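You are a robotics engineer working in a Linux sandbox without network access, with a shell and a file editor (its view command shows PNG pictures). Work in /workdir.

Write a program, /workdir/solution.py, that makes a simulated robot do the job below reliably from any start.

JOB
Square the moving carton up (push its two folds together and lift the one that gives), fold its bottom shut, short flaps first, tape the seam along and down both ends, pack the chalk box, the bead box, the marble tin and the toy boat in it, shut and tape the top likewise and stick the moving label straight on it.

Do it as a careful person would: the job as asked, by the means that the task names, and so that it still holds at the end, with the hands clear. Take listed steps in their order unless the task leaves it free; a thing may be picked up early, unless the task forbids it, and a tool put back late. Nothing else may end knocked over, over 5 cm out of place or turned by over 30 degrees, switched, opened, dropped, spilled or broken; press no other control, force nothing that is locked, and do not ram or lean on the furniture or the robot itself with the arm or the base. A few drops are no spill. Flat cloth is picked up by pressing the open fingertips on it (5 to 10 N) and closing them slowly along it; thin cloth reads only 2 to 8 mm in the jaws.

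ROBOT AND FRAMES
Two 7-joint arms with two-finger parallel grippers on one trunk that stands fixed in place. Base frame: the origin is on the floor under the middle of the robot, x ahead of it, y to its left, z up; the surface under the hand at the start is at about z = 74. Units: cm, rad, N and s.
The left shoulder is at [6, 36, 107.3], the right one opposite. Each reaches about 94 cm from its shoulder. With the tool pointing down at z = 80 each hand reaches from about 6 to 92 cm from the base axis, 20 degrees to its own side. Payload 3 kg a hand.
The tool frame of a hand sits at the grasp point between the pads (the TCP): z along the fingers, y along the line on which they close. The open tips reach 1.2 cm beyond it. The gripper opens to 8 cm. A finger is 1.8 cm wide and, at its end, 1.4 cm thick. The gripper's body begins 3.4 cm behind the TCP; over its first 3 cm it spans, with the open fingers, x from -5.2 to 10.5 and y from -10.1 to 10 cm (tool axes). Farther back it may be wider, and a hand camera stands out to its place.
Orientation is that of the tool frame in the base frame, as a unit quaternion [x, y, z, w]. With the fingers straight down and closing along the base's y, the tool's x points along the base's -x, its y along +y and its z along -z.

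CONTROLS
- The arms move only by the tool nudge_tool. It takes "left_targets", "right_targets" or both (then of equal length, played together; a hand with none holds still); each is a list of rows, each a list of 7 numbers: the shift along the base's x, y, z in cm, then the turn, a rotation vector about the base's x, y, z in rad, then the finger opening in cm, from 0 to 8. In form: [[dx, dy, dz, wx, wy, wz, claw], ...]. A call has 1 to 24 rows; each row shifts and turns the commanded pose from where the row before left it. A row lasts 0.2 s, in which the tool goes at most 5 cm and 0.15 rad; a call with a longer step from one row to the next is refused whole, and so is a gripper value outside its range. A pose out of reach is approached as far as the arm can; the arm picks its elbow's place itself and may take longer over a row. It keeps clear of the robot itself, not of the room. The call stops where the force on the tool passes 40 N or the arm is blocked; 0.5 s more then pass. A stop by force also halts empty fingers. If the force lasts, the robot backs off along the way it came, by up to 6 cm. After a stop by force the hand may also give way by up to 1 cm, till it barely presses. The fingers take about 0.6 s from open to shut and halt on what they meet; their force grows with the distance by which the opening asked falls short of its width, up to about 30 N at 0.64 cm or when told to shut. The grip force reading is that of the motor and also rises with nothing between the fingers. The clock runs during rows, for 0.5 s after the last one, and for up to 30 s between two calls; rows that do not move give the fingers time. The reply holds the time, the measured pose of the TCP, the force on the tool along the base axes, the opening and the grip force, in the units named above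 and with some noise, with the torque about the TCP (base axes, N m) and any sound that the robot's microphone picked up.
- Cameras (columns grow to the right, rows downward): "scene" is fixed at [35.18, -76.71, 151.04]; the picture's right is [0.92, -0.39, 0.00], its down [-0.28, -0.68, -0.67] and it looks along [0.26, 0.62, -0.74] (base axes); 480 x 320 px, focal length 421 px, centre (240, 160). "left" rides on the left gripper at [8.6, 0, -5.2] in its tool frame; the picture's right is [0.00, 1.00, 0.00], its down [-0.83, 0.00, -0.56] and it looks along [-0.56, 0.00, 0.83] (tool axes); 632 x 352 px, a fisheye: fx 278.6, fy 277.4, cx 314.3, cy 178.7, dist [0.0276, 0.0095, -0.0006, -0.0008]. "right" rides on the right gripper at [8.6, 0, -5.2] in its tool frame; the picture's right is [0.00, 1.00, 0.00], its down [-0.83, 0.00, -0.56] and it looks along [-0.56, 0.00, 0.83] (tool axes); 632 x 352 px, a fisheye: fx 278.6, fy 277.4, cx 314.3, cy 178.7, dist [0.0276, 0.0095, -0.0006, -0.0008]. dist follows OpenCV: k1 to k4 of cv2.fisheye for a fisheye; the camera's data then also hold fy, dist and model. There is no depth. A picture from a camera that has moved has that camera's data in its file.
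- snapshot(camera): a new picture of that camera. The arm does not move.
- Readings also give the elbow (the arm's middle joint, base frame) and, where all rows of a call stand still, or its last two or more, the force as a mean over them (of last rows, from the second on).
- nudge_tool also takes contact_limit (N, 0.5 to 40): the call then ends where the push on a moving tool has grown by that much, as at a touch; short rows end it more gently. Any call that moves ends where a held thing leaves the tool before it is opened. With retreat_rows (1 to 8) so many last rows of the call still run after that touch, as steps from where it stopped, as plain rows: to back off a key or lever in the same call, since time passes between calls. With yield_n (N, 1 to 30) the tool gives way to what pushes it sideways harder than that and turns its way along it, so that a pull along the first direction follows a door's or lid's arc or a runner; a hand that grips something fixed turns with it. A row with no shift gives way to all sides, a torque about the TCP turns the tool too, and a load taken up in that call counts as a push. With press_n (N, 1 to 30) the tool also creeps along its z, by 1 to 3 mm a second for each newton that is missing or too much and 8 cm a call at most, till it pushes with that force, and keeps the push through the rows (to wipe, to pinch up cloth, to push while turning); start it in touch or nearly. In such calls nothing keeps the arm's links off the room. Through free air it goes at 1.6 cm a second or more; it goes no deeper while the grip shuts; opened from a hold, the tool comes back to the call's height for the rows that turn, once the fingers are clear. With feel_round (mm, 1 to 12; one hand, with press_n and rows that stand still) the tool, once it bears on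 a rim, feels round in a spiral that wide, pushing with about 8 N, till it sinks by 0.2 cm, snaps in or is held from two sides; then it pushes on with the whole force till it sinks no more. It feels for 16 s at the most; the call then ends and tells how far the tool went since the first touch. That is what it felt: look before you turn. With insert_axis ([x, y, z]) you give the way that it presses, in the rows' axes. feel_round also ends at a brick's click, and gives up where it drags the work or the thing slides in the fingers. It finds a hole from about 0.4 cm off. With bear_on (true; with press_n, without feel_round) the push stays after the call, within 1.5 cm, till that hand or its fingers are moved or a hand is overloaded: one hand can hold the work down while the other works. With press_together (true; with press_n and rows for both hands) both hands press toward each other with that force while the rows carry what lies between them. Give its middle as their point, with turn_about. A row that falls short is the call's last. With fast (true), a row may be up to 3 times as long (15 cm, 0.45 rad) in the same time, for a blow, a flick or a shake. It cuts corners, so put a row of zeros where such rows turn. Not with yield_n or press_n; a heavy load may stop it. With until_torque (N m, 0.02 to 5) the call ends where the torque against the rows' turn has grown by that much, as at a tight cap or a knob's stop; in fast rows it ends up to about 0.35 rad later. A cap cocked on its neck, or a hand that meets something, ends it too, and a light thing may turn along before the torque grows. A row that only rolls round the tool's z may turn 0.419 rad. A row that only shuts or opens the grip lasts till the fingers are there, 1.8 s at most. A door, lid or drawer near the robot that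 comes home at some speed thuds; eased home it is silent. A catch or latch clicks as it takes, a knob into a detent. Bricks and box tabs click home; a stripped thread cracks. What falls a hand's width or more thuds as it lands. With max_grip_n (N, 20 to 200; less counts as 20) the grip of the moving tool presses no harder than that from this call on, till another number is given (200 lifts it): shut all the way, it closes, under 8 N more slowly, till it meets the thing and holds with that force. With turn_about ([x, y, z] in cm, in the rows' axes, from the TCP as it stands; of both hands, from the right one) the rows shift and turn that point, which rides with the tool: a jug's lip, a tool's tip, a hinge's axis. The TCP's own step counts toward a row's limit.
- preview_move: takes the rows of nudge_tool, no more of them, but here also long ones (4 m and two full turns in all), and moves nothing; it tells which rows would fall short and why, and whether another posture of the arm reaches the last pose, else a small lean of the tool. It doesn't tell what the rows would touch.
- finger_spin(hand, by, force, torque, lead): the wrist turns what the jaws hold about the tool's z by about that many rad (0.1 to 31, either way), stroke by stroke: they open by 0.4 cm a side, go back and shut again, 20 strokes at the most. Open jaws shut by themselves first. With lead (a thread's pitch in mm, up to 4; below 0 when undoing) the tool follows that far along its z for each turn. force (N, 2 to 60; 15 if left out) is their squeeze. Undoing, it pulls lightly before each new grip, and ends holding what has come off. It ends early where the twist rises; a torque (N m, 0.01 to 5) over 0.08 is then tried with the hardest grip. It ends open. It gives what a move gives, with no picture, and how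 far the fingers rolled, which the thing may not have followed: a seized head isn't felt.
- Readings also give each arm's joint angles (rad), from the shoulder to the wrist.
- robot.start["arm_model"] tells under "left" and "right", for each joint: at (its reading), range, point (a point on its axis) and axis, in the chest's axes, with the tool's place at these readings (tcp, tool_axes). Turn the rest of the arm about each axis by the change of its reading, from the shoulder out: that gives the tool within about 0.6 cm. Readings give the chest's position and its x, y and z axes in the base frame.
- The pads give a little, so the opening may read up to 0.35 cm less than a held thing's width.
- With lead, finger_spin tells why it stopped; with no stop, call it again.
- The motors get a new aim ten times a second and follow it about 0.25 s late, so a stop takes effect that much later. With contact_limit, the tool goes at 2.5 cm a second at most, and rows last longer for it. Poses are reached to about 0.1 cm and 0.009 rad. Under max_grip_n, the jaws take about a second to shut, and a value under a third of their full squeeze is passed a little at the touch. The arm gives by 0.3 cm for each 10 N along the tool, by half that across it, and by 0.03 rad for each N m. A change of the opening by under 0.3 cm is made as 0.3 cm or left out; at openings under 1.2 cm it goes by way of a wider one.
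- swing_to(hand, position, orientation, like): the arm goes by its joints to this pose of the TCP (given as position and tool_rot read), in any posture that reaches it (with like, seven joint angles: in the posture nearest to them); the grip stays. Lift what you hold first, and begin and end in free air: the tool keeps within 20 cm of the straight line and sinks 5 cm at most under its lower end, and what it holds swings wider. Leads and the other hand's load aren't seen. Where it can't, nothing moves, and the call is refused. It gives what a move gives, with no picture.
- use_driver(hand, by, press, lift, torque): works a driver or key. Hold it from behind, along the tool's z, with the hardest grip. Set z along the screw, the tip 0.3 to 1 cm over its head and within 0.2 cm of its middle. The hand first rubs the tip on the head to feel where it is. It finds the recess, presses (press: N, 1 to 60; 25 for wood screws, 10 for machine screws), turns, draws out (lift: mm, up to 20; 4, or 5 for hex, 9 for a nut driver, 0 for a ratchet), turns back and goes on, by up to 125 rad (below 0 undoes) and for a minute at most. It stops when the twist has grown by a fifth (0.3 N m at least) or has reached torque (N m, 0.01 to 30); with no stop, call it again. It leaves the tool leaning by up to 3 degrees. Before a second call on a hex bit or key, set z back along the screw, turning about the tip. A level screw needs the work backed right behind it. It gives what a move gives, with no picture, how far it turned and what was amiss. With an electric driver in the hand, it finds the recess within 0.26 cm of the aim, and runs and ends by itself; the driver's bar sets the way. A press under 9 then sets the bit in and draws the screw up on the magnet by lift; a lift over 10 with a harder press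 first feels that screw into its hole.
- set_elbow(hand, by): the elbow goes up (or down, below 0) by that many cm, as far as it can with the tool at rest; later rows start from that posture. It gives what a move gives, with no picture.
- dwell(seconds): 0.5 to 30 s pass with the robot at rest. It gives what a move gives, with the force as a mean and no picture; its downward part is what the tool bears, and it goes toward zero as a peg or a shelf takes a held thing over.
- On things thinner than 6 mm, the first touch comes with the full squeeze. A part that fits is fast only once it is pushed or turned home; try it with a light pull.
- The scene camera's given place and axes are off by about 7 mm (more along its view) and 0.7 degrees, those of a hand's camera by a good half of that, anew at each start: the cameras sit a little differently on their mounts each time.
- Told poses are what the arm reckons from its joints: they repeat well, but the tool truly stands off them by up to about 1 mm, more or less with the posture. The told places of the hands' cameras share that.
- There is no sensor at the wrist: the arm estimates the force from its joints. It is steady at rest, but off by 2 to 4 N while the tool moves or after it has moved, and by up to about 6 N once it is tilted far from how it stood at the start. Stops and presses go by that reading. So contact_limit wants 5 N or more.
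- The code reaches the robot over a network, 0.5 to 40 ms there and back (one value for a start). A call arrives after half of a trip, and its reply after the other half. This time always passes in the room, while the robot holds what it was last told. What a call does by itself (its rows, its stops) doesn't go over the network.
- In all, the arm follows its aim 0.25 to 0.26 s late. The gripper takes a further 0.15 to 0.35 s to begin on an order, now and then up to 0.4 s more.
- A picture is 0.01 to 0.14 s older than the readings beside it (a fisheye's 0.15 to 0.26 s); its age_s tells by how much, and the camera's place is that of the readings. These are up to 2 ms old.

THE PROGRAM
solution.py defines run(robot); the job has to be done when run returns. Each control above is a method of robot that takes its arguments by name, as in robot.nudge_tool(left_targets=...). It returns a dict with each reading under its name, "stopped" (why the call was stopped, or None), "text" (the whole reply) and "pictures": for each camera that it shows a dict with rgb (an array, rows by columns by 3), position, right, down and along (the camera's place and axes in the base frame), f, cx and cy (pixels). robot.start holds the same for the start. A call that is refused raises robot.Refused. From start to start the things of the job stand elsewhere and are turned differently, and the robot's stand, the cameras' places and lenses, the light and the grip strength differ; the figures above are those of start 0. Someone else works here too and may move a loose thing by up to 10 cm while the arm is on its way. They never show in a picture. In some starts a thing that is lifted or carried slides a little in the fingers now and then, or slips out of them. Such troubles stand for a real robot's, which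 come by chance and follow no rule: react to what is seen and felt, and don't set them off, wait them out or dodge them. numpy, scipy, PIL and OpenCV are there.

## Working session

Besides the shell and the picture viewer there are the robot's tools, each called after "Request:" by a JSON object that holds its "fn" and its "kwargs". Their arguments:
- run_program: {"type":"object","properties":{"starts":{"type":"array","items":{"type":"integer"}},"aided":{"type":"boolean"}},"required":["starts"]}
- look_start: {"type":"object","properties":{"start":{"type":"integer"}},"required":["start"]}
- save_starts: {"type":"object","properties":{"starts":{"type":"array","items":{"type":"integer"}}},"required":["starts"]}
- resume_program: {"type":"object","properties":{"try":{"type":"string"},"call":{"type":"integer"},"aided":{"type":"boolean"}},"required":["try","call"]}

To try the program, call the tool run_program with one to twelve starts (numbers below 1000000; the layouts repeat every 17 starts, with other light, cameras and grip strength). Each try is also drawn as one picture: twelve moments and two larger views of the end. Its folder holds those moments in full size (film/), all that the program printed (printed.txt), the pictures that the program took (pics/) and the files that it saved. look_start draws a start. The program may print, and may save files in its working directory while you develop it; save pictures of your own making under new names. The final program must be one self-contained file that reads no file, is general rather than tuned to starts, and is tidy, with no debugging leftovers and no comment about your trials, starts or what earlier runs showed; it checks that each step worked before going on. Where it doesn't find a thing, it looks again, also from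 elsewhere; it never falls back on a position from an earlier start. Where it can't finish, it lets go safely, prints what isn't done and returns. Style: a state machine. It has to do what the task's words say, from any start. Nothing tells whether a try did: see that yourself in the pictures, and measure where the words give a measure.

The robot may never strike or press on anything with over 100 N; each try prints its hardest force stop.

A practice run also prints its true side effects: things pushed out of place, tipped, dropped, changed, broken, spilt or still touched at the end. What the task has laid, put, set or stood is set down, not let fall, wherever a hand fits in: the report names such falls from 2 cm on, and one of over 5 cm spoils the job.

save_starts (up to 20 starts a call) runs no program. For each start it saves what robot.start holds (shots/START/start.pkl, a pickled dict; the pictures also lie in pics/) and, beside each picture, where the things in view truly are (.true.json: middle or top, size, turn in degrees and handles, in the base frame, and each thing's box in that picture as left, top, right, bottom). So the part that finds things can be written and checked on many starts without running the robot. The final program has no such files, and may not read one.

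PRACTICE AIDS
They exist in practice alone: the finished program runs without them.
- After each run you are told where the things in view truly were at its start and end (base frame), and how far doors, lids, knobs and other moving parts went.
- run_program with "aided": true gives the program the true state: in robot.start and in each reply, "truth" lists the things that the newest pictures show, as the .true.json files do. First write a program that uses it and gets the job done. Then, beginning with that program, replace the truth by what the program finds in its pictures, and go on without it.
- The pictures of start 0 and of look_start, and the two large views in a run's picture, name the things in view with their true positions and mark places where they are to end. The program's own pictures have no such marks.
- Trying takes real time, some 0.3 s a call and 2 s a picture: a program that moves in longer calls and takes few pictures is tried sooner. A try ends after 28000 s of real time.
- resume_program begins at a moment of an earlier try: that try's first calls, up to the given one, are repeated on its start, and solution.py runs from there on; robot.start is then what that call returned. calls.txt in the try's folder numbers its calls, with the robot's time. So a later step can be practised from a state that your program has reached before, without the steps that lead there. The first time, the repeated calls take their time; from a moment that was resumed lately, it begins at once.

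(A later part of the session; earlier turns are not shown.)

```bash
cd /workdir; cat src/p_job.py
```

```text
# ---------------------------------------------------------------- the job

def touching(point, axes, edge, opening=0.0):
    """The pose that brings a point of the hand, given in the tool's axes, to a place."""
    return point - axes @ edge, axes, opening


def folding(crease, outward, angle, reach, lean=0.0):
    """Shut fingers against the outside of a flap that is folded inward by an angle from upright."""
    along, face = UP * cos(angle) - outward * sin(angle), outward * cos(angle) + UP * sin(angle)
    if angle + lean < 0:
        return touching(crease + 7.4 * along + CARD * face, leaning(outward, lean), vec(-0.9, 0, reach - 6.2))
    return touching(crease + reach * along + CARD * face, leaning(outward, lean),
                    vec(-0.9 if angle + lean < 90 else 0.9, 0, 1.2))


def spreading(crease, outward, angle, reach, lean):
    """Shut fingers against the inside of a flap that is bent outward by an angle from upright."""
    return touching(crease + reach * (UP * cos(angle) + outward * sin(angle)), leaning(outward, lean),
                    vec(0.9 if angle - lean < 90 else -0.9, 0, 1.2))


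def raised(pose, shift):
    return (pose[0] + shift, *pose[1:])


def together(stages):
    return {hand: [stage[hand] for stage in stages] for hand in HANDS}


def steps(first, last, size):
    return np.linspace(first, last, int(abs(last - first) / size) + 2)


class Job:
    """Each state is a method that does one step, checks it and returns the name of the next state."""

    def __init__(self, robot):
        self.arms = Arms(robot)
        self.eyes = Eyes(self.arms)
        self.bottom_up, self.gun, self.toys = True, None, list(TOYS)

    @property
    def rim(self):
        """Height of the creases that are uppermost."""
        return RIM[self.bottom_up]

    def rest(self, hand):
        side = SIDE[hand] * Y
        return vec(self.work.x - 8, self.work.y, 112) + 30 * side, leaning(side)

    def over_box(self, hand):
        end = SIDE[hand] * self.box.a
        return self.box(0, 0, RIM[True] + 14) + 13 * end, leaning(end), 0

    def see_box(self, hands, flaps):
        """Finds the carton anew; returns the angles of its upper flaps."""
        self.arms.enter({hand: [self.over_box(hand)] for hand in hands})
        self.box, self.shear, flaps = self.eyes.box(hands, self.box, self.bottom_up, 90, flaps)
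        return flaps

    @staticmethod
    def over_flat(place, height, spread=11):
        """Both hands on a line through the flat carton's middle, the fingertips at a height."""
        return {hand: (place(-SIDE[hand] * spread, 0, height + 1.2), leaning(-place.a), 2) for hand in HANDS}

    def survey(self):
        arms = self.arms
        arms.enter({hand: [(vec(48, 22 * SIDE[hand], 116), leaning(-X, -12))] for hand in HANDS})
        flat = self.eyes.survey()
        arms.enter({hand: [self.over_flat(Place(flat.x - 3, flat.y, -90), 30, 17)[hand]] for hand in HANDS})
        self.flat, self.front, self.lane = self.eyes.calibrate()
        return "place_flat"

    def place_flat(self):
        """Slides the flat carton to where a finger fits beside each fold; it may have to push the toys' board aside."""
        arms, flat, (low, high) = self.arms, self.flat, self.lane
        goal = Place(self.front + 5, low + 18.5 + np.clip((high - low - 37) / 2, FINGER_ROOM, 5), -90)
        swing, way = np.clip(wrap(goal.yaw - flat.yaw), -90, 90), [flat]
        if abs(swing) > 8:
            turning = Place(goal.x, max(goal.y, low + 23), flat.yaw)
            way += [turning.moved(yaw=angle) for angle in steps(0, swing, 8)]
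        if high - goal.y - 18.5 < FINGER_ROOM + 0.5:
            way += [goal, goal.moved(a=-FINGER_ROOM - 0.8)]
        line = [place.moved(yaw=swing - np.clip(swing, -40, 40)) for place in way + [goal]]
        way = together([self.over_flat(place, 0.65) for place in line])
        arms.enter({hand: [raised(way[hand][0], 14 * UP), *way[hand]] for hand in HANDS})
        arms.move(together([self.over_flat(line[0], 2)]))
        arms.move(together([self.over_flat(line[0], 0.65)]), step=0.3)
        arms.move({hand: way[hand][1:] for hand in HANDS}, step=2, angle=0.1, hold=1)
        arms.move(together([self.over_flat(line[-1], 10), self.over_flat(goal, 24, 19)]))
        self.flat, self.lane = self.eyes.flat(goal)
        x, y = max(self.front + 8, 58), max(self.lane[0] + 17.5, min(-4, self.lane[1] - 25))
        self.work = Place(x, y, bearing(vec(x, y, 0) - SHOULDER) + 95 - (x - 55) * 0.15)
        return "open_up"

    def open_up(self):
        """Pushes the two folds together, so that the right one rises, and takes it on till the walls are past square.

        The left hand has to lean away from the rising wall; the carton slides right so that it stays off the toys.
        """
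        arms, start = self.arms, self.flat.moved(a=-18.5)
        aside, ahead = max(0, 13.5 - (self.lane[1] - start.y)), max(0, 54 - start.x)
        body = np.array([[-4.3, 0, -5.2], [-4.3, 0, -8.7]])

        def poses(angle, squeeze, lower=0.0, share=0.0):
            at = start.moved(aside * share * np.interp(angle, [30, 55], [0, 1]), ahead * share - 1.3)
            lean = np.clip(angle - 46, 0, 28)
            axes, height = leaning(-at.a, lean), np.interp(angle, [10, 25], [0.25, 0.55]) + 2.3 * sin(lean)
            corners = at.local(at(0, 0, height - CARD) + body @ axes.T)
            fold = CARD * sin(angle) + max(0, *(corners[:, 0] - corners[:, 2] * cos(angle) / sin(angle)))
            right = fold + 22 + 15 * cos(angle) + CARD * sin(angle) + lower * max(0, -cos(angle))
            return (touching(at(squeeze, 0, height), axes, vec(-0.9, 0, 1.2), 5),
                    touching(at(right - squeeze, 0, 0.28 + 15 * sin(angle) - lower), turn(at.b, 5) @ leaning(-at.a),
                             vec(0.9, 0, 1.2), 5))

        def play(stages, **options):
            arms.move(dict(zip(HANDS, zip(*(poses(*stage) for stage in stages)))), **options)

        beside = poses(2, -0.65)
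        arms.move({hand: [raised(pose, z * UP) for z in (9, 3, 1.5)] for hand, pose in zip(HANDS, beside)})
        play([(2, -0.65), (2, 0)], step=0.3)
        play([(2, 1.1), (5, 1.1)], step=0.13)
        if min(-SIDE[hand] * arms.force(hand) @ start.a for hand in HANDS) < 10:
            raise Trouble("a finger missed its fold")
        play([(10, 0.8), (15, 0.55), (25, 0.35), (35, 0.2), (42, 0.1), (35, 0), (25, 0), (14, -0.3), (12, -0.8),
              (12, -0.8, 1.8), (14, 0, 1.8), (20, 0.2, 1.8), (30, 0.2, 1.8)], step=0.8)
        play([(angle, 0.15, 1.8, np.interp(angle, [30, 50], [0, 1])) for angle in range(35, 76, 5)], step=1.0)
        play([(angle, 0.2, 2.4, 1) for angle in (80, 85, 90, 95, 100, 104)], step=0.6, hold=6)
        play([(angle, 0, 2.4, 1) for angle in range(100, 49, -10)] + [(44, -0.3, 2.4, 1)], step=1.5)
        fold = start.moved(a=0.8 * aside, b=ahead)
        arms.move({LEFT: [raised(arms.aim[LEFT], 12 * UP), (fold(-8, 0, 32), leaning(Y, -10))],
                   RIGHT: [raised(arms.aim[RIGHT], 12 * UP), self.rest(RIGHT)]})
        self.tube, self.shear = self.eyes.tube(fold)
        return "stand_up"

    def stand_up(self):
        """Takes the upper bottom flap and sets the carton on its top flaps."""
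        arms, tube, work, shear = self.arms, self.tube, self.work, self.shear
        crease = tube(11 + 15 * cos(shear) - PINCH, -WALL / 2, CARD * 1.5 + 15 * sin(shear))
        end = work(PINCH - 7.5 * cos(shear), -7.675 * sin(shear), self.rim - 0.1)
        swing = wrap(work.yaw + 180 - tube.yaw)

        def holding(point, pitch, yaw=0.0, back=0.0, opening=0):
            tilt = turn(UP, yaw) @ turn(tube.a, -pitch)
            return point - (5.8 + back) * tilt @ tube.b, tilt @ turn(UP, -12) @ tool(tube.b, -tube.a), opening

        reach = [holding(crease + 12 * UP, 10, 0, 5, 5), holding(crease, 10, 0, 5, 5), holding(crease, 10, 0, 0, 5)]
        lift = [holding(crease + 4 * UP, 20), holding(0.7 * crease + 0.3 * end + 9 * UP, 40),
                holding(end + 6 * UP, 70, swing / 3), holding(end + 3 * UP, 92, swing)]
        arms.enter({LEFT: reach + lift})
        arms.move({LEFT: reach[1:]}, step=3)
        arms.grip({LEFT: 0})
        arms.move({LEFT: lift}, step=3, angle=0.12)
        arms.move({LEFT: [holding(end + 0.15 * UP, 90, swing)]}, step=1)
        return "square"

    def square(self):
        """Holds both long flaps, shears the walls past square and back, and bends these flaps outward."""
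        arms, work, hold = self.arms, self.work, {RIGHT: PINCH}

        def pinching(hand, box, shear, bend=0.0, opening=0):
            side = SIDE[hand]
            crease = box(side * (hold[hand] - 7.5 * cos(shear)), -side * 7.675 * sin(shear), self.rim - 0.1)
            tilt = turn(box.a, side * bend)
            return crease + 5.8 * tilt @ UP, tilt @ leaning(side * box.a, 12), opening

        def both(stages):
            return {hand: [pinching(hand, work, *stage) for stage in stages] for hand in HANDS}

        above = raised(pinching(RIGHT, work, self.shear, 0, 5), 12 * UP - 6 * work.a)
        arms.enter({RIGHT: [above, pinching(RIGHT, work, 70), pinching(RIGHT, work, 90, 55)]})
        box, shear, _ = self.eyes.box([RIGHT], work, True, self.shear + 5, (0, 0, 0, 0))
        hold[LEFT] = box.local(arms.pose(LEFT)[0])[0] + 7.5 * cos(shear)
        take = pinching(RIGHT, box, shear, 0, 5)
        arms.move({RIGHT: [raised(take, 6 * UP - 1.2 * box.a), take]}, step=3)
        arms.grip({RIGHT: 0})
        arms.move(both([(s,) for s in [*steps(shear, 136, 8), 136, 136, *steps(136, 90, 8)]]), step=2)
        arms.move(both([(90, bend) for bend in (15, 30, 45, 55, 55, 40, 25)]))
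        arms.grip({hand: 5 for hand in HANDS})
        arms.move({hand: [raised(arms.aim[hand], -5 * arms.aim[hand][1][:, 2]),
                          (work(SIDE[hand] * 14, 0, self.rim + 16), leaning(SIDE[hand] * work.a), 0)] for hand in HANDS})
        self.box, self.shear, _ = self.eyes.box(HANDS, work, True, 88, (-25, 0, -25, 0))
        return "fold_short"

    def fold_short(self):
        arms, box = self.arms, self.box
        outward = {LEFT: box.a, RIGHT: -box.a}

        def at(hand, angle):
            return folding(box(0, 0, self.rim - 0.1) + 11 * outward[hand], outward[hand], angle,
                           np.interp(angle, [0, 60, 100, 130], [6, 5, 4, 3.2]))

        first = 0 if self.bottom_up else -60
        arms.move({hand: [raised(at(hand, first), 2 * outward[hand] + z * UP) for z in (6, 0)] for hand in HANDS})
        arms.move({hand: [at(hand, angle) for angle in [*steps(first, 130, 9), 130, *steps(130, 70, 15)]]
                   for hand in HANDS}, step=1.5)
        arms.move({hand: [raised(arms.aim[hand], 10 * UP + 5 * outward[hand])] for hand in HANDS})
        self.eyes.box(HANDS, box, self.bottom_up, 90, (-25, 69, -25, 69))
        return "fold_long"

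    def fold_long(self):
        """The right hand holds the short flaps down till the first long flap covers them."""
        arms, box = self.arms, self.box
        outward = {LEFT: -box.b, RIGHT: box.b}
        first = -28 if self.bottom_up else -60

        def at(hand, angle):
            return folding(box(0, 0, self.rim) + 7.5 * outward[hand], outward[hand], angle,
                           np.interp(angle, [0, 60, 100], [6, 4.5, 4]), np.interp(angle, [0, 60], [0, 28]))

        def beside(hand, height):
            return raised(at(hand, first), 2 * outward[hand] + height * UP)

        def holding(height):
            return box(0, 4.3, self.rim + 1.2 + height), leaning(box.b), 8

        arms.enter({LEFT: [beside(LEFT, 12), at(LEFT, 0), at(LEFT, 92)], RIGHT: [holding(14), at(RIGHT, 92)]})
        arms.move({LEFT: [beside(LEFT, 0)], RIGHT: [holding(4)]})
        arms.move({RIGHT: [holding(-0.5)]}, step=1.2)
        arms.move({LEFT: [at(LEFT, angle) for angle in steps(first, 65, 9)]}, step=1.2)
        arms.move({RIGHT: [holding(3), holding(11), beside(RIGHT, 8), beside(RIGHT, 0)]}, step=3)
        arms.move({LEFT: [at(LEFT, angle) for angle in steps(65, 92, 9)]}, step=1.2)
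        arms.move({RIGHT: [at(RIGHT, angle) for angle in steps(first, 92, 9)]}, step=1.2, hold=2)
        arms.move({hand: [raised(arms.aim[hand], 4 * UP + outward[hand])] for hand in HANDS}, step=1.5)
        arms.move({LEFT: [raised(arms.aim[LEFT], 8 * UP), (box(10, 0, self.rim + 20), leaning(box.a))],
                   RIGHT: [raised(arms.aim[RIGHT], 8 * UP), self.rest(RIGHT)]})
        self.box, self.shear, _ = self.eyes.box([LEFT], box, self.bottom_up, 90, (45, 69, 45, 69))
        return "take_gun"

    def take_gun(self):
        arms, brown = self.arms, self.eyes.boards["brown"]
        guess = self.gun or Place(brown.x - 5, brown.y + 5, 0)
        above = compose(guess.pose(GUN_HEIGHT + 24), GUN_GRIP)
        arms.enter({RIGHT: [(*above, 7), raised(above, -24 * UP)]})
        gun = self.eyes.gun(self.eyes.look([RIGHT]), guess)
        self.gun = self.gun or gun
        grip = compose(gun.pose(GUN_HEIGHT), GUN_GRIP)
        arms.move({RIGHT: [(*raised(grip, -8 * grip[1][:, 2]), 7), raised(grip, -3 * grip[1][:, 2])]})
        arms.move({RIGHT: [grip]}, step=1.5)
        arms.grip({RIGHT: 0}, hold=3)
        self.eyes.gun_in_hand()
        arms.move({RIGHT: [raised(grip, z * UP) for z in (1, 3, 25)]}, step=3)
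        self.held = self.eyes.gun_in_hand()
        return "tape"

    def rolling(self, a, z, tilt):
        """The right hand's pose with the roller over the seam at a height, the gun's handle tilted forward."""
        box = self.box
        axes = turn(box.b, tilt) @ np.column_stack([-UP, -box.a, box.b])
        return compose((box(a, 0, self.rim + CARD + z) - axes @ ROLLER, axes), inverse(self.held))

    def tape(self):
        """One strip up the first end, along the seam and down the other end, while the left hand holds the carton."""
        arms, box, top, at = self.arms, self.box, self.rim + CARD, self.rolling

        def straddling(height):
            return touching(box(8, 0, top + height), leaning(box.a, 25), vec(0.9, 0, 1.2), 8)

        def pressing(b, height):
            return touching(box(6, b, top + height), leaning(-box.b, 28), vec(0.9, 0, 1.2), 6)

        start = [at(-17, 7, -53), at(-17, -5.2, -53), at(-13.5, -5.2, -53)]
        up = [(-5.2, -53), (-2.5, -64), (0, -75), (1.2, -75), (2, -75)]
        over = [at(-12 + k, 2, -75 + 80 * k) for k in np.linspace(0, 1, 7)]
        along = [(-11, 5), (-6, 7), (-1, 10), (5, 15), (11, 22)]
        round_edge = [at(12, 1.2, 30), at(13, 1, 45), at(13.3, -0.3, 77)]
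        lead = dense([*start, *(at(-12.3, *p) for p in up), *over], 2.5, 0.1)
        path = joint_path(RIGHT, lead + dense([*(at(a, 1, t) for a, t in along), *round_edge, at(12.3, -5.5, 77),
                                               at(12.4, -5.5, 30)], 2.5, 0.1))
        if path is None:
            raise Trouble("the right arm cannot follow the seam")
        arms.enter({LEFT: [straddling(14), straddling(0), pressing(-11, 5), pressing(-6.7, 0)]})
        arms.move({LEFT: [straddling(6)]})
        arms.move({LEFT: [straddling(3), straddling(1)]}, step=1)
        arms.move({LEFT: [straddling(-0.5)]}, step=0.3)
        arms.route(RIGHT, path[0], top + TABLE + 4 if self.bottom_up else 92, GUN_POINTS)
        self.held = self.eyes.gun_in_hand()
        arms.move({RIGHT: [at(-17, -5.2, -53), at(-13.5, -5.2, -53)]}, step=3, hold=3)
        a = -13.5 + arms.feel(RIGHT, box.a, 5, 2.5)
        arms.move({RIGHT: [at(a, *p) for p in up]}, step=0.6, angle=0.08)
        arms.glide(RIGHT, over[1:], path[len(lead) - 1])
        z = 2 - arms.feel(RIGHT, -UP, 6, 2)
        arms.move({RIGHT: [at(a, z, tilt) for a, tilt in along[1:3]]}, step=1, angle=0.08)
        arms.move({LEFT: [straddling(4), raised(straddling(4), 4 * box.a - 5 * box.b), pressing(-11, 3)]})
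        arms.move({RIGHT: [at(a, z, tilt) for a, tilt in along[3:]]}, step=1, angle=0.08)
        arms.move({RIGHT: round_edge}, step=2, angle=0.08)
        arms.move({LEFT: [pressing(-6.7, 2), pressing(-6.7, 1)]})
        arms.move({LEFT: [pressing(-6.7, -0.6)]}, step=0.3, hold=2)
        a = 13.3 - arms.feel(RIGHT, -box.a, 4, 2.5)
        arms.move({RIGHT: [at(a, -5.5, 77)]}, step=0.6)
        arms.move({RIGHT: [at(a + 0.4, -5.5, tilt) for tilt in (60, 45, 35, 28, 28)]}, step=2, angle=0.08, strict=False)
        arms.move({RIGHT: [at(a + 3, -5.5, 28), at(20, -4, 28)]}, step=1.5)
        arms.move({LEFT: [pressing(-8, 4), raised(pressing(-20, 10), 14 * box.a)], RIGHT: [at(20, -4, 28), at(20, 8, 28)]})
        self.held = self.eyes.gun_in_hand()
        return "return_gun"

    def return_gun(self):
        arms = self.arms
        arms.move({RIGHT: [self.rolling(0, 9, 10)]})

        def above(height):
            return compose(self.gun.pose(GUN_HEIGHT + height), inverse(self.held))

        arms.enter({RIGHT: [above(22), above(0)]}, TABLE + self.rim + 4, GUN_POINTS)
        self.held = self.eyes.gun_in_hand()
        arms.move({RIGHT: [above(2)]}, step=3)
        arms.move({RIGHT: [above(0.05)]}, step=0.4)
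        arms.grip({RIGHT: 7})
        arms.move({RIGHT: [raised(above(0), -6 * above(0)[1][:, 2]), above(24)]})
        self.eyes.gun(self.eyes.look([RIGHT]), self.gun)
        return "turn_over" if self.bottom_up else "take_label"

    def turn_over(self):
        """Presses both end walls between the open fingertips, and rolls the carton over in the air."""
        arms = self.arms
        self.see_box([LEFT], (90, 90, 90, 90))
        box, aloft, work = self.box, Place(self.work.x + 6, self.work.y, 90), self.work

        def pressing(place, height, roll, squeeze, lift=0.0):
            rolled, pitch = turn(UP, place.yaw) @ turn(X, roll), np.interp(roll, [30, 150], [44, -45])
            corner = 0.9 * np.sign(pitch)
            return {hand: touching(place(0, 0, height + lift) + rolled @ vec(side * (11 + CARD - squeeze), 0, corner),
                                   rolled @ tool(vec(-side * cos(pitch), 0, -sin(pitch)), -UP), vec(-corner, 0, 1.2), 8)
                    for hand, side in SIDE.items()}

        def carrying(squeeze):
            return together([pressing(box, 10.6, 0, squeeze, 5), *(pressing(aloft, 21, roll, squeeze)
                                                                   for roll in range(0, 181, 10)),
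                             pressing(work, 7.4, 180, squeeze, 5), pressing(work, 7.4, 180, squeeze, 1)])

        near = together([pressing(box, 10.6, 0, -6, 16), pressing(box, 10.6, 0, -3, 3), pressing(box, 10.6, 0, -0.8)])
        arms.enter({hand: near[hand] + carrying(0)[hand] for hand in HANDS})
        arms.move({hand: near[hand][1:] for hand in HANDS}, hold=2)
        free = arms.force(LEFT) - arms.force(RIGHT)
        for squeeze in (0.35, 0.5, 0.65, 0.8):
            arms.move(together([pressing(box, 10.6, 0, squeeze)]), step=0.15, hold=2)
            if (arms.force(LEFT) - arms.force(RIGHT) - free) @ box.a / 2 > 11:
                break
        else:
            raise Trouble("the carton is not between the hands")
        arms.move(carrying(squeeze), step=2, angle=0.1)
        arms.move(together([pressing(work, 7.4, 180, squeeze), pressing(work, 7.4, 180, -0.5)]), step=0.2)
        arms.move(together([pressing(work, 7.4, 180, -3, 3), pressing(work, 7.4, 180, -6, 20)]))
        self.box, self.bottom_up = work, False
        self.see_box(HANDS, (0, 0, 0, 0))
        return "spread"

    def spread(self):
        """Bends the top flaps outward, so that the hand fits in. Opposite flaps go together, which keeps it still."""
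        arms, box = self.arms, self.box
        for half, outward in ((7.5, -box.b), (11, box.a)):
            def at(angle, height=0.0):
                return {hand: spreading(box(0, 0, self.rim + height) + side * half * outward, side * outward, angle,
                                        np.interp(angle, [0, 90, 130], [5.6, 5, 4.2]), np.interp(angle, [0, 90], [22, 10]))
                        for hand, side in SIDE.items()}

            way = together([at(-18, 9), at(-18), *map(at, steps(-18, 125, 9)), at(125), at(90), at(55), at(40, 9)])
            arms.enter(way)
            arms.move({hand: way[hand][1:2] for hand in HANDS}, step=3)
            arms.move({hand: way[hand][2:-3] for hand in HANDS}, step=1.3)
            arms.move({hand: way[hand][-3:] for hand in HANDS}, step=2.5)
        self.see_box(HANDS, (-63, -63, -63, -63))
        return "take_toy"

    def in_slot(self, toy, height=0.0):
        a, b, z, roll, lean = toy.slot
        return self.box(a, b, z + height), turn(self.box.b, -roll) @ leaning(-self.box.b, -lean)

    def take_toy(self):
        arms, toy, yellow = self.arms, self.toys[0], self.eyes.boards["yellow"]
        arms.enter({RIGHT: [(self.box(-27, 0, 27), leaning(-self.box.a, 12))],
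                    LEFT: [(yellow(0, 0, 32) - 2 * Y, leaning(Y, -26), 8)]})
        place = self.eyes.toy(toy, yellow, 27)
        if place is None:
            raise Trouble("the %s is not in view" % toy.name)

        def over(height):
            camera = place.facing(45, 180 if toy.size[0] > toy.size[1] else 1).a
            return (place(0, 0, self.eyes.floor(place) + toy.grip + height), leaning(camera, -toy.slot[4]),
                    min(8, toy.size[1] + 2))

        arms.enter({LEFT: [over(12), over(0), over(19), self.in_slot(toy, 17), self.in_slot(toy)]}, 88)
        place = self.eyes.toy(toy, place, 13)
        if place is None:
            raise Trouble("the %s is not in view" % toy.name)
        arms.move({LEFT: [over(6), over(2)]}, step=3)
        arms.move({LEFT: [over(0)]}, step=1)
        arms.grip({LEFT: 0}, hold=2)
        arms.move({LEFT: [over(2)[:2], over(19)[:2]]}, step=3)
        if abs(arms.opening(LEFT) + 0.15 - toy.size[1]) > 0.5:
            raise Trouble("the %s is not in the hand" % toy.name)
        return "pack_toy"

    def pack_toy(self):
        arms, toy = self.arms, self.toys[0]
        arms.enter({LEFT: [self.in_slot(toy, 17), self.in_slot(toy)]}, 90)
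        self.box, self.shear, _ = self.eyes.box(HANDS, self.box, False, 90, (-63, -63, -63, -63))
        arms.move({LEFT: [self.in_slot(toy, 12), self.in_slot(toy, 5.5)]}, step=2.5)
        arms.move({LEFT: [self.in_slot(toy, 2)]}, step=0.5)
        arms.move({LEFT: [self.in_slot(toy)]}, step=0.15, strict=False, contact_limit=6)
        arms.grip({LEFT: toy.size[1] + 0.7}, hold=2)
        arms.move({LEFT: [self.in_slot(toy, 4), self.in_slot(toy, 17)]}, step=2)
        self.eyes.look([LEFT])
        self.toys.pop(0)
        return "take_toy" if self.toys else "look_box"

    def look_box(self):
        self.see_box(HANDS, (-63, -63, -63, -63))
        return "fold_short"
```

```bash
cd /workdir; cat src/a_geom.py src/b_kin.py src/c_arms.py
```

```text
"""Squares up a moving carton, tapes its bottom, packs four toys, tapes its top and labels it.

Lengths are in cm and angles in degrees, joint angles in rad. A pose is a pair (position, rotation matrix).
"""
from collections import namedtuple
from functools import partial

import cv2
import numpy as np
from scipy.optimize import least_squares
from scipy.sparse import coo_matrix
from scipy.sparse.csgraph import dijkstra
from scipy.spatial import cKDTree
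from scipy.spatial.transform import Rotation

LEFT, RIGHT = "left", "right"
HANDS = (LEFT, RIGHT)
SIDE = {LEFT: 1, RIGHT: -1}
X, Y, UP = np.eye(3)
TABLE = 74.0
WALL, FLAP, CARD = 10.1, 7.6, 0.35      # the carton is 22 by 15 inside
RIM = {True: 17.7, False: 10.35}        # height of its upper creases, bottom up or not
PINCH = 8.0                             # where a long flap is held, from its middle
BOARD = 1.1
FINGER_ROOM = 3.0


class Trouble(Exception):
    """A step did not work."""


# ---------------------------------------------------------------- geometry

def vec(*values):
    return np.array(values, float)


def unit(v):
    return np.asarray(v, float) / np.linalg.norm(v)


def sin(degrees):
    return np.sin(np.radians(degrees))


def cos(degrees):
    return np.cos(np.radians(degrees))


def heading(degrees):
    return vec(cos(degrees), sin(degrees), 0)


def bearing(v):
    return np.degrees(np.arctan2(v[1], v[0]))


def wrap(degrees, period=360):
    return (degrees + period / 2) % period - period / 2


def turn(axis, degrees):
    return Rotation.from_rotvec(unit(axis) * np.radians(degrees)).as_matrix()


def tool(fingers, camera):
    """Orientation of a hand whose fingers point one way and whose camera stands out the other way."""
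    z = unit(fingers)
    x = unit(camera - z * np.dot(camera, z))
    return np.column_stack([x, np.cross(z, x), z])


def leaning(camera, degrees=0.0):
    """Fingers down, camera toward a level direction, the wrist leaning toward the camera's side."""
    return tool(-UP * cos(degrees) - camera * sin(degrees), camera)


class Place:
    """A level frame: a along its heading, b to the left of that, z above the table."""

    def __init__(self, x, y, yaw):
        self.x, self.y, self.yaw = float(x), float(y), float(yaw)
        self.values = self.x, self.y, self.yaw
        self.a, self.b = heading(yaw), heading(yaw + 90)

    def __call__(self, a=0.0, b=0.0, z=0.0):
        return vec(self.x, self.y, TABLE + z) + a * self.a + b * self.b

    def local(self, point):
        d = point - self()
        return np.stack([d @ self.a, d @ self.b, d[..., 2]], -1)

    def pose(self, z=0.0):
        return self(0, 0, z), turn(UP, self.yaw)

    def moved(self, a=0.0, b=0.0, yaw=0.0):
        return Place(*self(a, b)[:2], self.yaw + yaw)

    def facing(self, yaw, period=180):
        """The same place with the one of its equivalent headings that is nearest to yaw."""
        return Place(self.x, self.y, yaw + wrap(self.yaw - yaw, period))


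def compose(outer, inner):
    return outer[0] + outer[1] @ inner[0], outer[1] @ inner[1]


def inverse(pose):
    return -pose[1].T @ pose[0], pose[1].T


def between(first, second, share):
    swing = Rotation.from_matrix(second[1] @ first[1].T).as_rotvec()
    return first[0] + (second[0] - first[0]) * share, Rotation.from_rotvec(swing * share).as_matrix() @ first[1]


def dense(poses, step, angle):
    out = [poses[0][:2]]
    for first, second in zip(poses, poses[1:]):
        swing = Rotation.from_matrix(second[1] @ first[1].T).magnitude()
        n = max(1, int(np.ceil(max(np.linalg.norm(second[0] - first[0]) / step, swing / angle))))
        out += [between(first, second, i / n) for i in range(1, n + 1)]
    return out


# ---------------------------------------------------------------- arm kinematics (the left arm mirrors the right)

JOINT_LOW = vec(-2.86, -1.73, -2.86, 0.1, -2.86, -0.58, -3.65)
JOINT_HIGH = vec(2.86, 1.73, 2.86, 3.04, 2.86, 3.12, 2.08)
SHOULDER = vec(6, -36, 107.3)
UPPER_ARM, FOREARM, WRIST = vec(8.25, 0, 31.6), vec(-8.25, 0, 38.4), vec(-8.8, 0, 20.7)
MIRROR = {LEFT: vec(1, -1, 1), RIGHT: vec(1, 1, 1)}
HAND_POINTS = np.array([[0, 0, 1.2], [0, 10, -3.4], [0, -10, -3.4], [11, 0, -5], [0, 0, -14]])


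def mirrored(hand, pose):
    m = MIRROR[hand]
    return pose[0] * m, pose[1] * np.outer(m, m)


def about_z(q):
    c, s, o = np.cos(q), np.sin(q), np.zeros_like(q)
    return np.moveaxis(np.array([[c, -s, o], [s, c, o], [o, o, o + 1]]), (0, 1), (-2, -1))


def about_y(q):
    c, s, o = np.cos(q), np.sin(q), np.zeros_like(q)
    return np.moveaxis(np.array([[c, o, s], [o, o + 1, o], [-s, o, c]]), (0, 1), (-2, -1))


def forward(q):
    """Tool position and orientation, elbow, wrist and link orientations of the right arm."""
    links = [about_z(q[..., 0])]
    for i, about in enumerate((about_y, about_z, about_y, about_z, about_y, about_z), 1):
        links.append(links[-1] @ about(q[..., i]))
    elbow = SHOULDER + links[2] @ UPPER_ARM
    wrist = elbow + links[3] @ FOREARM
    return wrist + links[5] @ WRIST, links[6], elbow, wrist, links


def postures(hand, pose, samples=160):
    """The postures that reach a pose with the second joint positive, over the range of the last joint."""
    p, axes = mirrored(hand, pose)
    q7 = np.linspace(JOINT_LOW[6], JOINT_HIGH[6], samples)
    link6 = axes @ about_z(-q7)
    wrist = p - SHOULDER - link6 @ WRIST
    upper, fore = np.linalg.norm(UPPER_ARM), np.linalg.norm(FOREARM)
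    found = []
    with np.errstate(invalid="ignore", divide="ignore"):
        q4 = 0.467 + np.arccos(((wrist ** 2).sum(1) - upper ** 2 - fore ** 2) / (2 * upper * fore))
        in4, in6 = about_y(-q4) @ UPPER_ARM + FOREARM, np.einsum("nji,nj->ni", link6, wrist)
        roll = np.arcsin(-in6[:, 1] / in4[:, 0])
        for q5 in (roll, (2 * np.pi - roll) % (2 * np.pi) - np.pi):
            q6 = np.arctan2(in4[:, 0] * np.cos(q5), in4[:, 2]) - np.arctan2(in6[:, 0], in6[:, 2])
            q6 = (q6 + 2) % (2 * np.pi) - 2
            m = link6 @ about_y(-q6) @ about_z(-q5) @ about_y(-q4)
            found.append(np.stack([np.arctan2(m[:, 1, 2], m[:, 0, 2]), np.arccos(m[:, 2, 2]),
                                   np.arctan2(m[:, 2, 1], -m[:, 2, 0]), q4, q5, q6, q7], 1))
        q = np.concatenate(found)
        return q[((q > JOINT_LOW) & (q < JOINT_HIGH)).all(1)]


def ease(q):
    """How far a posture is from the joints' ends, the table, the other arm's base and an upright upper arm."""
    _, _, elbow, wrist, _ = forward(q)
    other_base = np.linalg.norm(wrist[..., :2] - vec(6, 36), axis=-1)
    return np.minimum.reduce([np.minimum(q - JOINT_LOW, JOINT_HIGH - q).min(-1), (elbow[..., 2] - 96) / 30,
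                              (wrist[..., 2] - 83) / 20, (other_base - 18) / 20, (-14 - elbow[..., 1]) / 30,
                              q[..., 1] - 0.1])


def follow(hand, q, poses):
    """The least ease on the way, and the last posture, of arms that follow poses with the least joint motion."""
    worst = ease(q)
    for pose in dense(poses, 3, 0.12):
        p, axes = mirrored(hand, pose)
        for last in (False, False, True):
            tcp, now, elbow, wrist, links = forward(q)
            error = np.c_[(p - tcp) / 30, Rotation.from_matrix(axes @ now.transpose(0, 2, 1)).as_rotvec()]
            if last:
                worst = np.minimum(worst, ease(q) - 20 * np.linalg.norm(error, axis=1))
                break
            axis = np.stack([link[..., 1 if i % 2 else 2] for i, link in enumerate(links)], 1)
            origin = np.stack([elbow * 0 + SHOULDER] * 3 + [elbow, wrist, wrist, tcp], 1)
            jt = np.concatenate([np.cross(axis, tcp[:, None] - origin) / 30, axis], 2)
            q = q + (jt @ np.linalg.solve(jt.transpose(0, 2, 1) @ jt + 1e-4 * np.eye(6), error[..., None]))[..., 0]
    return worst, q


def body_points(hand, q, load=None):
    tcp, axes, elbow, wrist, _ = forward(q)
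    points = (HAND_POINTS if load is None else np.r_[HAND_POINTS, load]) * MIRROR[hand]
    points = tcp[..., None, :] + np.einsum("...ij,nj->...ni", axes, points)
    return np.concatenate([points, np.stack([elbow, (elbow + wrist) / 2, wrist], -2)], -2) * MIRROR[hand]


def joint_path(hand, poses, link=0.3):
    """One posture for each of closely spaced poses, where the elbow and wrist may shift freely on the way."""
    found = [postures(hand, pose, 240) for pose in poses]
    if not all(len(q) for q in found):
        return None
    stage = np.concatenate([np.full(len(q), i) for i, q in enumerate(found)])
    q = np.concatenate(found)
    room = ease(q)
    pairs = cKDTree(np.c_[q, stage * link * 0.6]).query_pairs(link * 1.2, output_type="ndarray")
    pairs = pairs[(np.abs(np.diff(stage[pairs], axis=1))[:, 0] <= 1) & (room[pairs].min(1) > 0.03)]
    cost = (np.linalg.norm(q[pairs[:, 0]] - q[pairs[:, 1]], axis=1) + 0.02) * (1 + (0.3 / room[pairs].min(1)) ** 2)
    total, before, _ = dijkstra(coo_matrix((cost, pairs.T), (len(q),) * 2), False, np.flatnonzero(stage == 0),
                                return_predecessors=True, min_only=True)
    ends = np.flatnonzero(stage == len(poses) - 1)
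    node = ends[np.argmin(total[ends])]
    if not np.isfinite(total[node]):
        return None
    path = {}
    while node >= 0:
        path[stage[node]] = q[node]
        node = before[node]
    return [path[i] for i in range(len(poses))]


# ---------------------------------------------------------------- moving the arms

class Arms:
    """Keeps the commanded poses and the newest readings, and turns lists of poses into rows."""

    def __init__(self, robot):
        self.robot = robot
        self.readings = dict(robot.start)
        self.heard = ""
        self.aim = {hand: self.pose(hand) for hand in HANDS}
        self.claw = {hand: float(np.clip(self.opening(hand), 0, 8)) for hand in HANDS}

    def call(self, name, **arguments):
        reply = getattr(self.robot, name)(**arguments)
        self.readings.update(reply)
        self.heard += " " + str(reply.get("heard") or "")
        return reply

    def pose(self, hand):
        return (np.array(self.readings[hand + "_position"], float),
                Rotation.from_quat(self.readings[hand + "_tool_rot"]).as_matrix())

    def force(self, hand):
        return np.array(self.readings[hand + "_force"], float)

    def opening(self, hand):
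        return float(self.readings[hand + "_opening"])

    def joints(self, hand):
        return np.array(self.readings[hand + "_joint angles"], float)

    def shifted(self, hand, shift):
        return self.aim[hand][0] + shift, self.aim[hand][1]

    def rows(self, ways, step, angle):
        """Rows for ways, each a list of (position, orientation[, opening]); their n-th poses are reached together."""
        out = {hand: [] for hand in ways}
        at = {hand: (*self.aim[hand], self.claw[hand]) for hand in ways}
        for i in range(max(map(len, ways.values()))):
            goal = {hand: (*way[i], at[hand][2])[:3] if i < len(way) else at[hand] for hand, way in ways.items()}
            legs = {hand: np.r_[goal[hand][0] - at[hand][0],
                                Rotation.from_matrix(goal[hand][1] @ at[hand][1].T).as_rotvec()] for hand in ways}
            n = max(1, *(int(np.ceil(max(np.linalg.norm(leg[:3]) / step, np.linalg.norm(leg[3:]) / angle) - 1e-6))
                         for leg in legs.values()))
            for hand, leg in legs.items():
                out[hand] += [[*map(float, leg / n), float(goal[hand][2])]] * n
            at = goal
        return out

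    def move(self, ways, step=4.8, angle=0.145, hold=0, strict=True, **options):
        """Plays the ways. Returns whether they ran to their end; if strict, anything else is trouble."""
        rows = self.rows(ways, step, angle)
        rows = {hand: r + [[0.0] * 6 + r[-1][6:]] * hold for hand, r in rows.items()}
        for first in range(0, len(next(iter(rows.values()))), 24):
            part = {hand: r[first:first + 24] for hand, r in rows.items()}
            reply = self.call("nudge_tool", **{hand + "_targets": r for hand, r in part.items()}, **options)
            short = bool(reply["stopped"]) or "out of reach" in reply["text"]
            for hand, r in part.items():
                self.claw[hand] = r[-1][6]
                p, axes = self.aim[hand]
                for row in r:
                    p, axes = p + row[:3], Rotation.from_rotvec(row[3:6]).as_matrix() @ axes
                self.aim[hand] = self.pose(hand) if short or "press_n" in options else (p, axes)
            if short:
                if strict:
                    raise Trouble("a move ended early (%s)" % (reply["stopped"] or "out of reach"))
                return False
        return True

    def shift(self, shifts, **options):
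        return self.move({hand: [self.shifted(hand, d)] for hand, d in shifts.items()}, **options)

    def grip(self, openings, **options):
        return self.move({hand: [(*self.aim[hand], c)] for hand, c in openings.items()}, **options)

    def swing(self, hand, pose, like):
        try:
            reply = self.call("swing_to", hand=hand, position=list(map(float, pose[0])), like=list(map(float, like)),
                              orientation=list(map(float, Rotation.from_matrix(pose[1]).as_quat())))
        except self.robot.Refused as refusal:
            raise Trouble("the %s arm found no way (%s)" % (hand, refusal)) from None
        self.aim[hand] = self.pose(hand)
        if reply["stopped"]:
            raise Trouble("the %s arm was stopped on its way" % hand)

    def route(self, hand, goal, floor, load=None):
        """Swings to a posture, by way of another one where that keeps the arm over the floor and off the other."""
        now, other = self.joints(hand), RIGHT if hand == LEFT else LEFT
        spread = np.random.default_rng(0).normal(size=(400, 7)) * np.linspace(0, 1.2, 400)[:, None]
        via = np.clip((now + goal) / 2 + spread, JOINT_LOW + 0.1, JOINT_HIGH - 0.1)
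        share = np.linspace(0, 1, 12)[:, None, None]
        points = body_points(hand, np.concatenate([now + share * (via - now), via + share * (goal - via)]), load)
        apart = np.linalg.norm(points[..., None, :] - body_points(other, self.joints(other)), axis=-1).min(-1)
        room = np.stack([points[..., 2] - floor, apart - 16, np.hypot(points[..., 0], points[..., 1]) - 22], -1)
        lack = np.maximum(0, np.minimum(0, np.minimum(room[0], room[-1])) - room).max((0, 2, 3))
        travel = np.linalg.norm(np.diff(points[:, :, 0], axis=0), axis=-1).sum(0)
        best = np.argmin(lack + np.linalg.norm(via - now, axis=1) + np.linalg.norm(goal - via, axis=1) + 0.03 * travel)
        for first, last in ((now, via[best]), (via[best], goal)) if best > 20 else ((now, goal),):
            n = int(np.ceil(np.abs(last - first).max() / 2.5))
            for q in np.linspace(first, last, n + 1)[1:]:
                self.swing(hand, mirrored(hand, forward(q)[:2]), q)

    def enter(self, plans, floor=98.0, load=None):
        """Takes each hand through free air to the first of its poses, in a posture that can follow the others."""
        goals = {}
        for hand, poses in plans.items():
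            now, choices = self.joints(hand), postures(hand, poses[0])
            if not len(choices):
                raise Trouble("a place is out of the %s arm's reach" % hand)
            room = follow(hand, choices, poses)[0]
            if follow(hand, now[None], [self.aim[hand], *poses])[0][0] < min(0.15, room.max() - 0.05):
                goals[hand] = choices[np.argmax(np.minimum(room, 0.4) - 0.03 * np.abs(choices - now).sum(1))]
        for hand in plans if goals else ():
            if hand in goals:
                self.route(hand, goals[hand], floor, load)
            else:
                self.move({hand: plans[hand][:1]})
        if not goals:
            self.move({hand: poses[:1] for hand, poses in plans.items()})

    def glide(self, hand, poses, last):
        """Swings through poses while the posture changes evenly into the one given for the last of them."""
        first = self.joints(hand)
        for i, pose in enumerate(poses, 1):
            choices = postures(hand, pose, 400)
            apart = np.linalg.norm(choices - first - (last - first) * i / len(poses), axis=1)
            self.swing(hand, pose, choices[np.argmin(apart)])

    def feel(self, hand, direction, force, most):
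        """Goes on in short steps till the hand presses with a force. Returns how far it went."""
        free = [self.force(hand)]
        for gone in np.arange(0.25, most + 0.01, 0.25):
            self.shift({hand: 0.25 * direction}, hold=2)
            push = (np.median(free, 0) - self.force(hand)) @ direction
            if push > force:
                return gone
            if push < force / 2:
                free.append(self.force(hand))
        raise Trouble("the %s hand felt nothing where it should" % hand)

    def picture(self, camera):
        return self.call("snapshot", camera=camera)["pictures"][camera]
```

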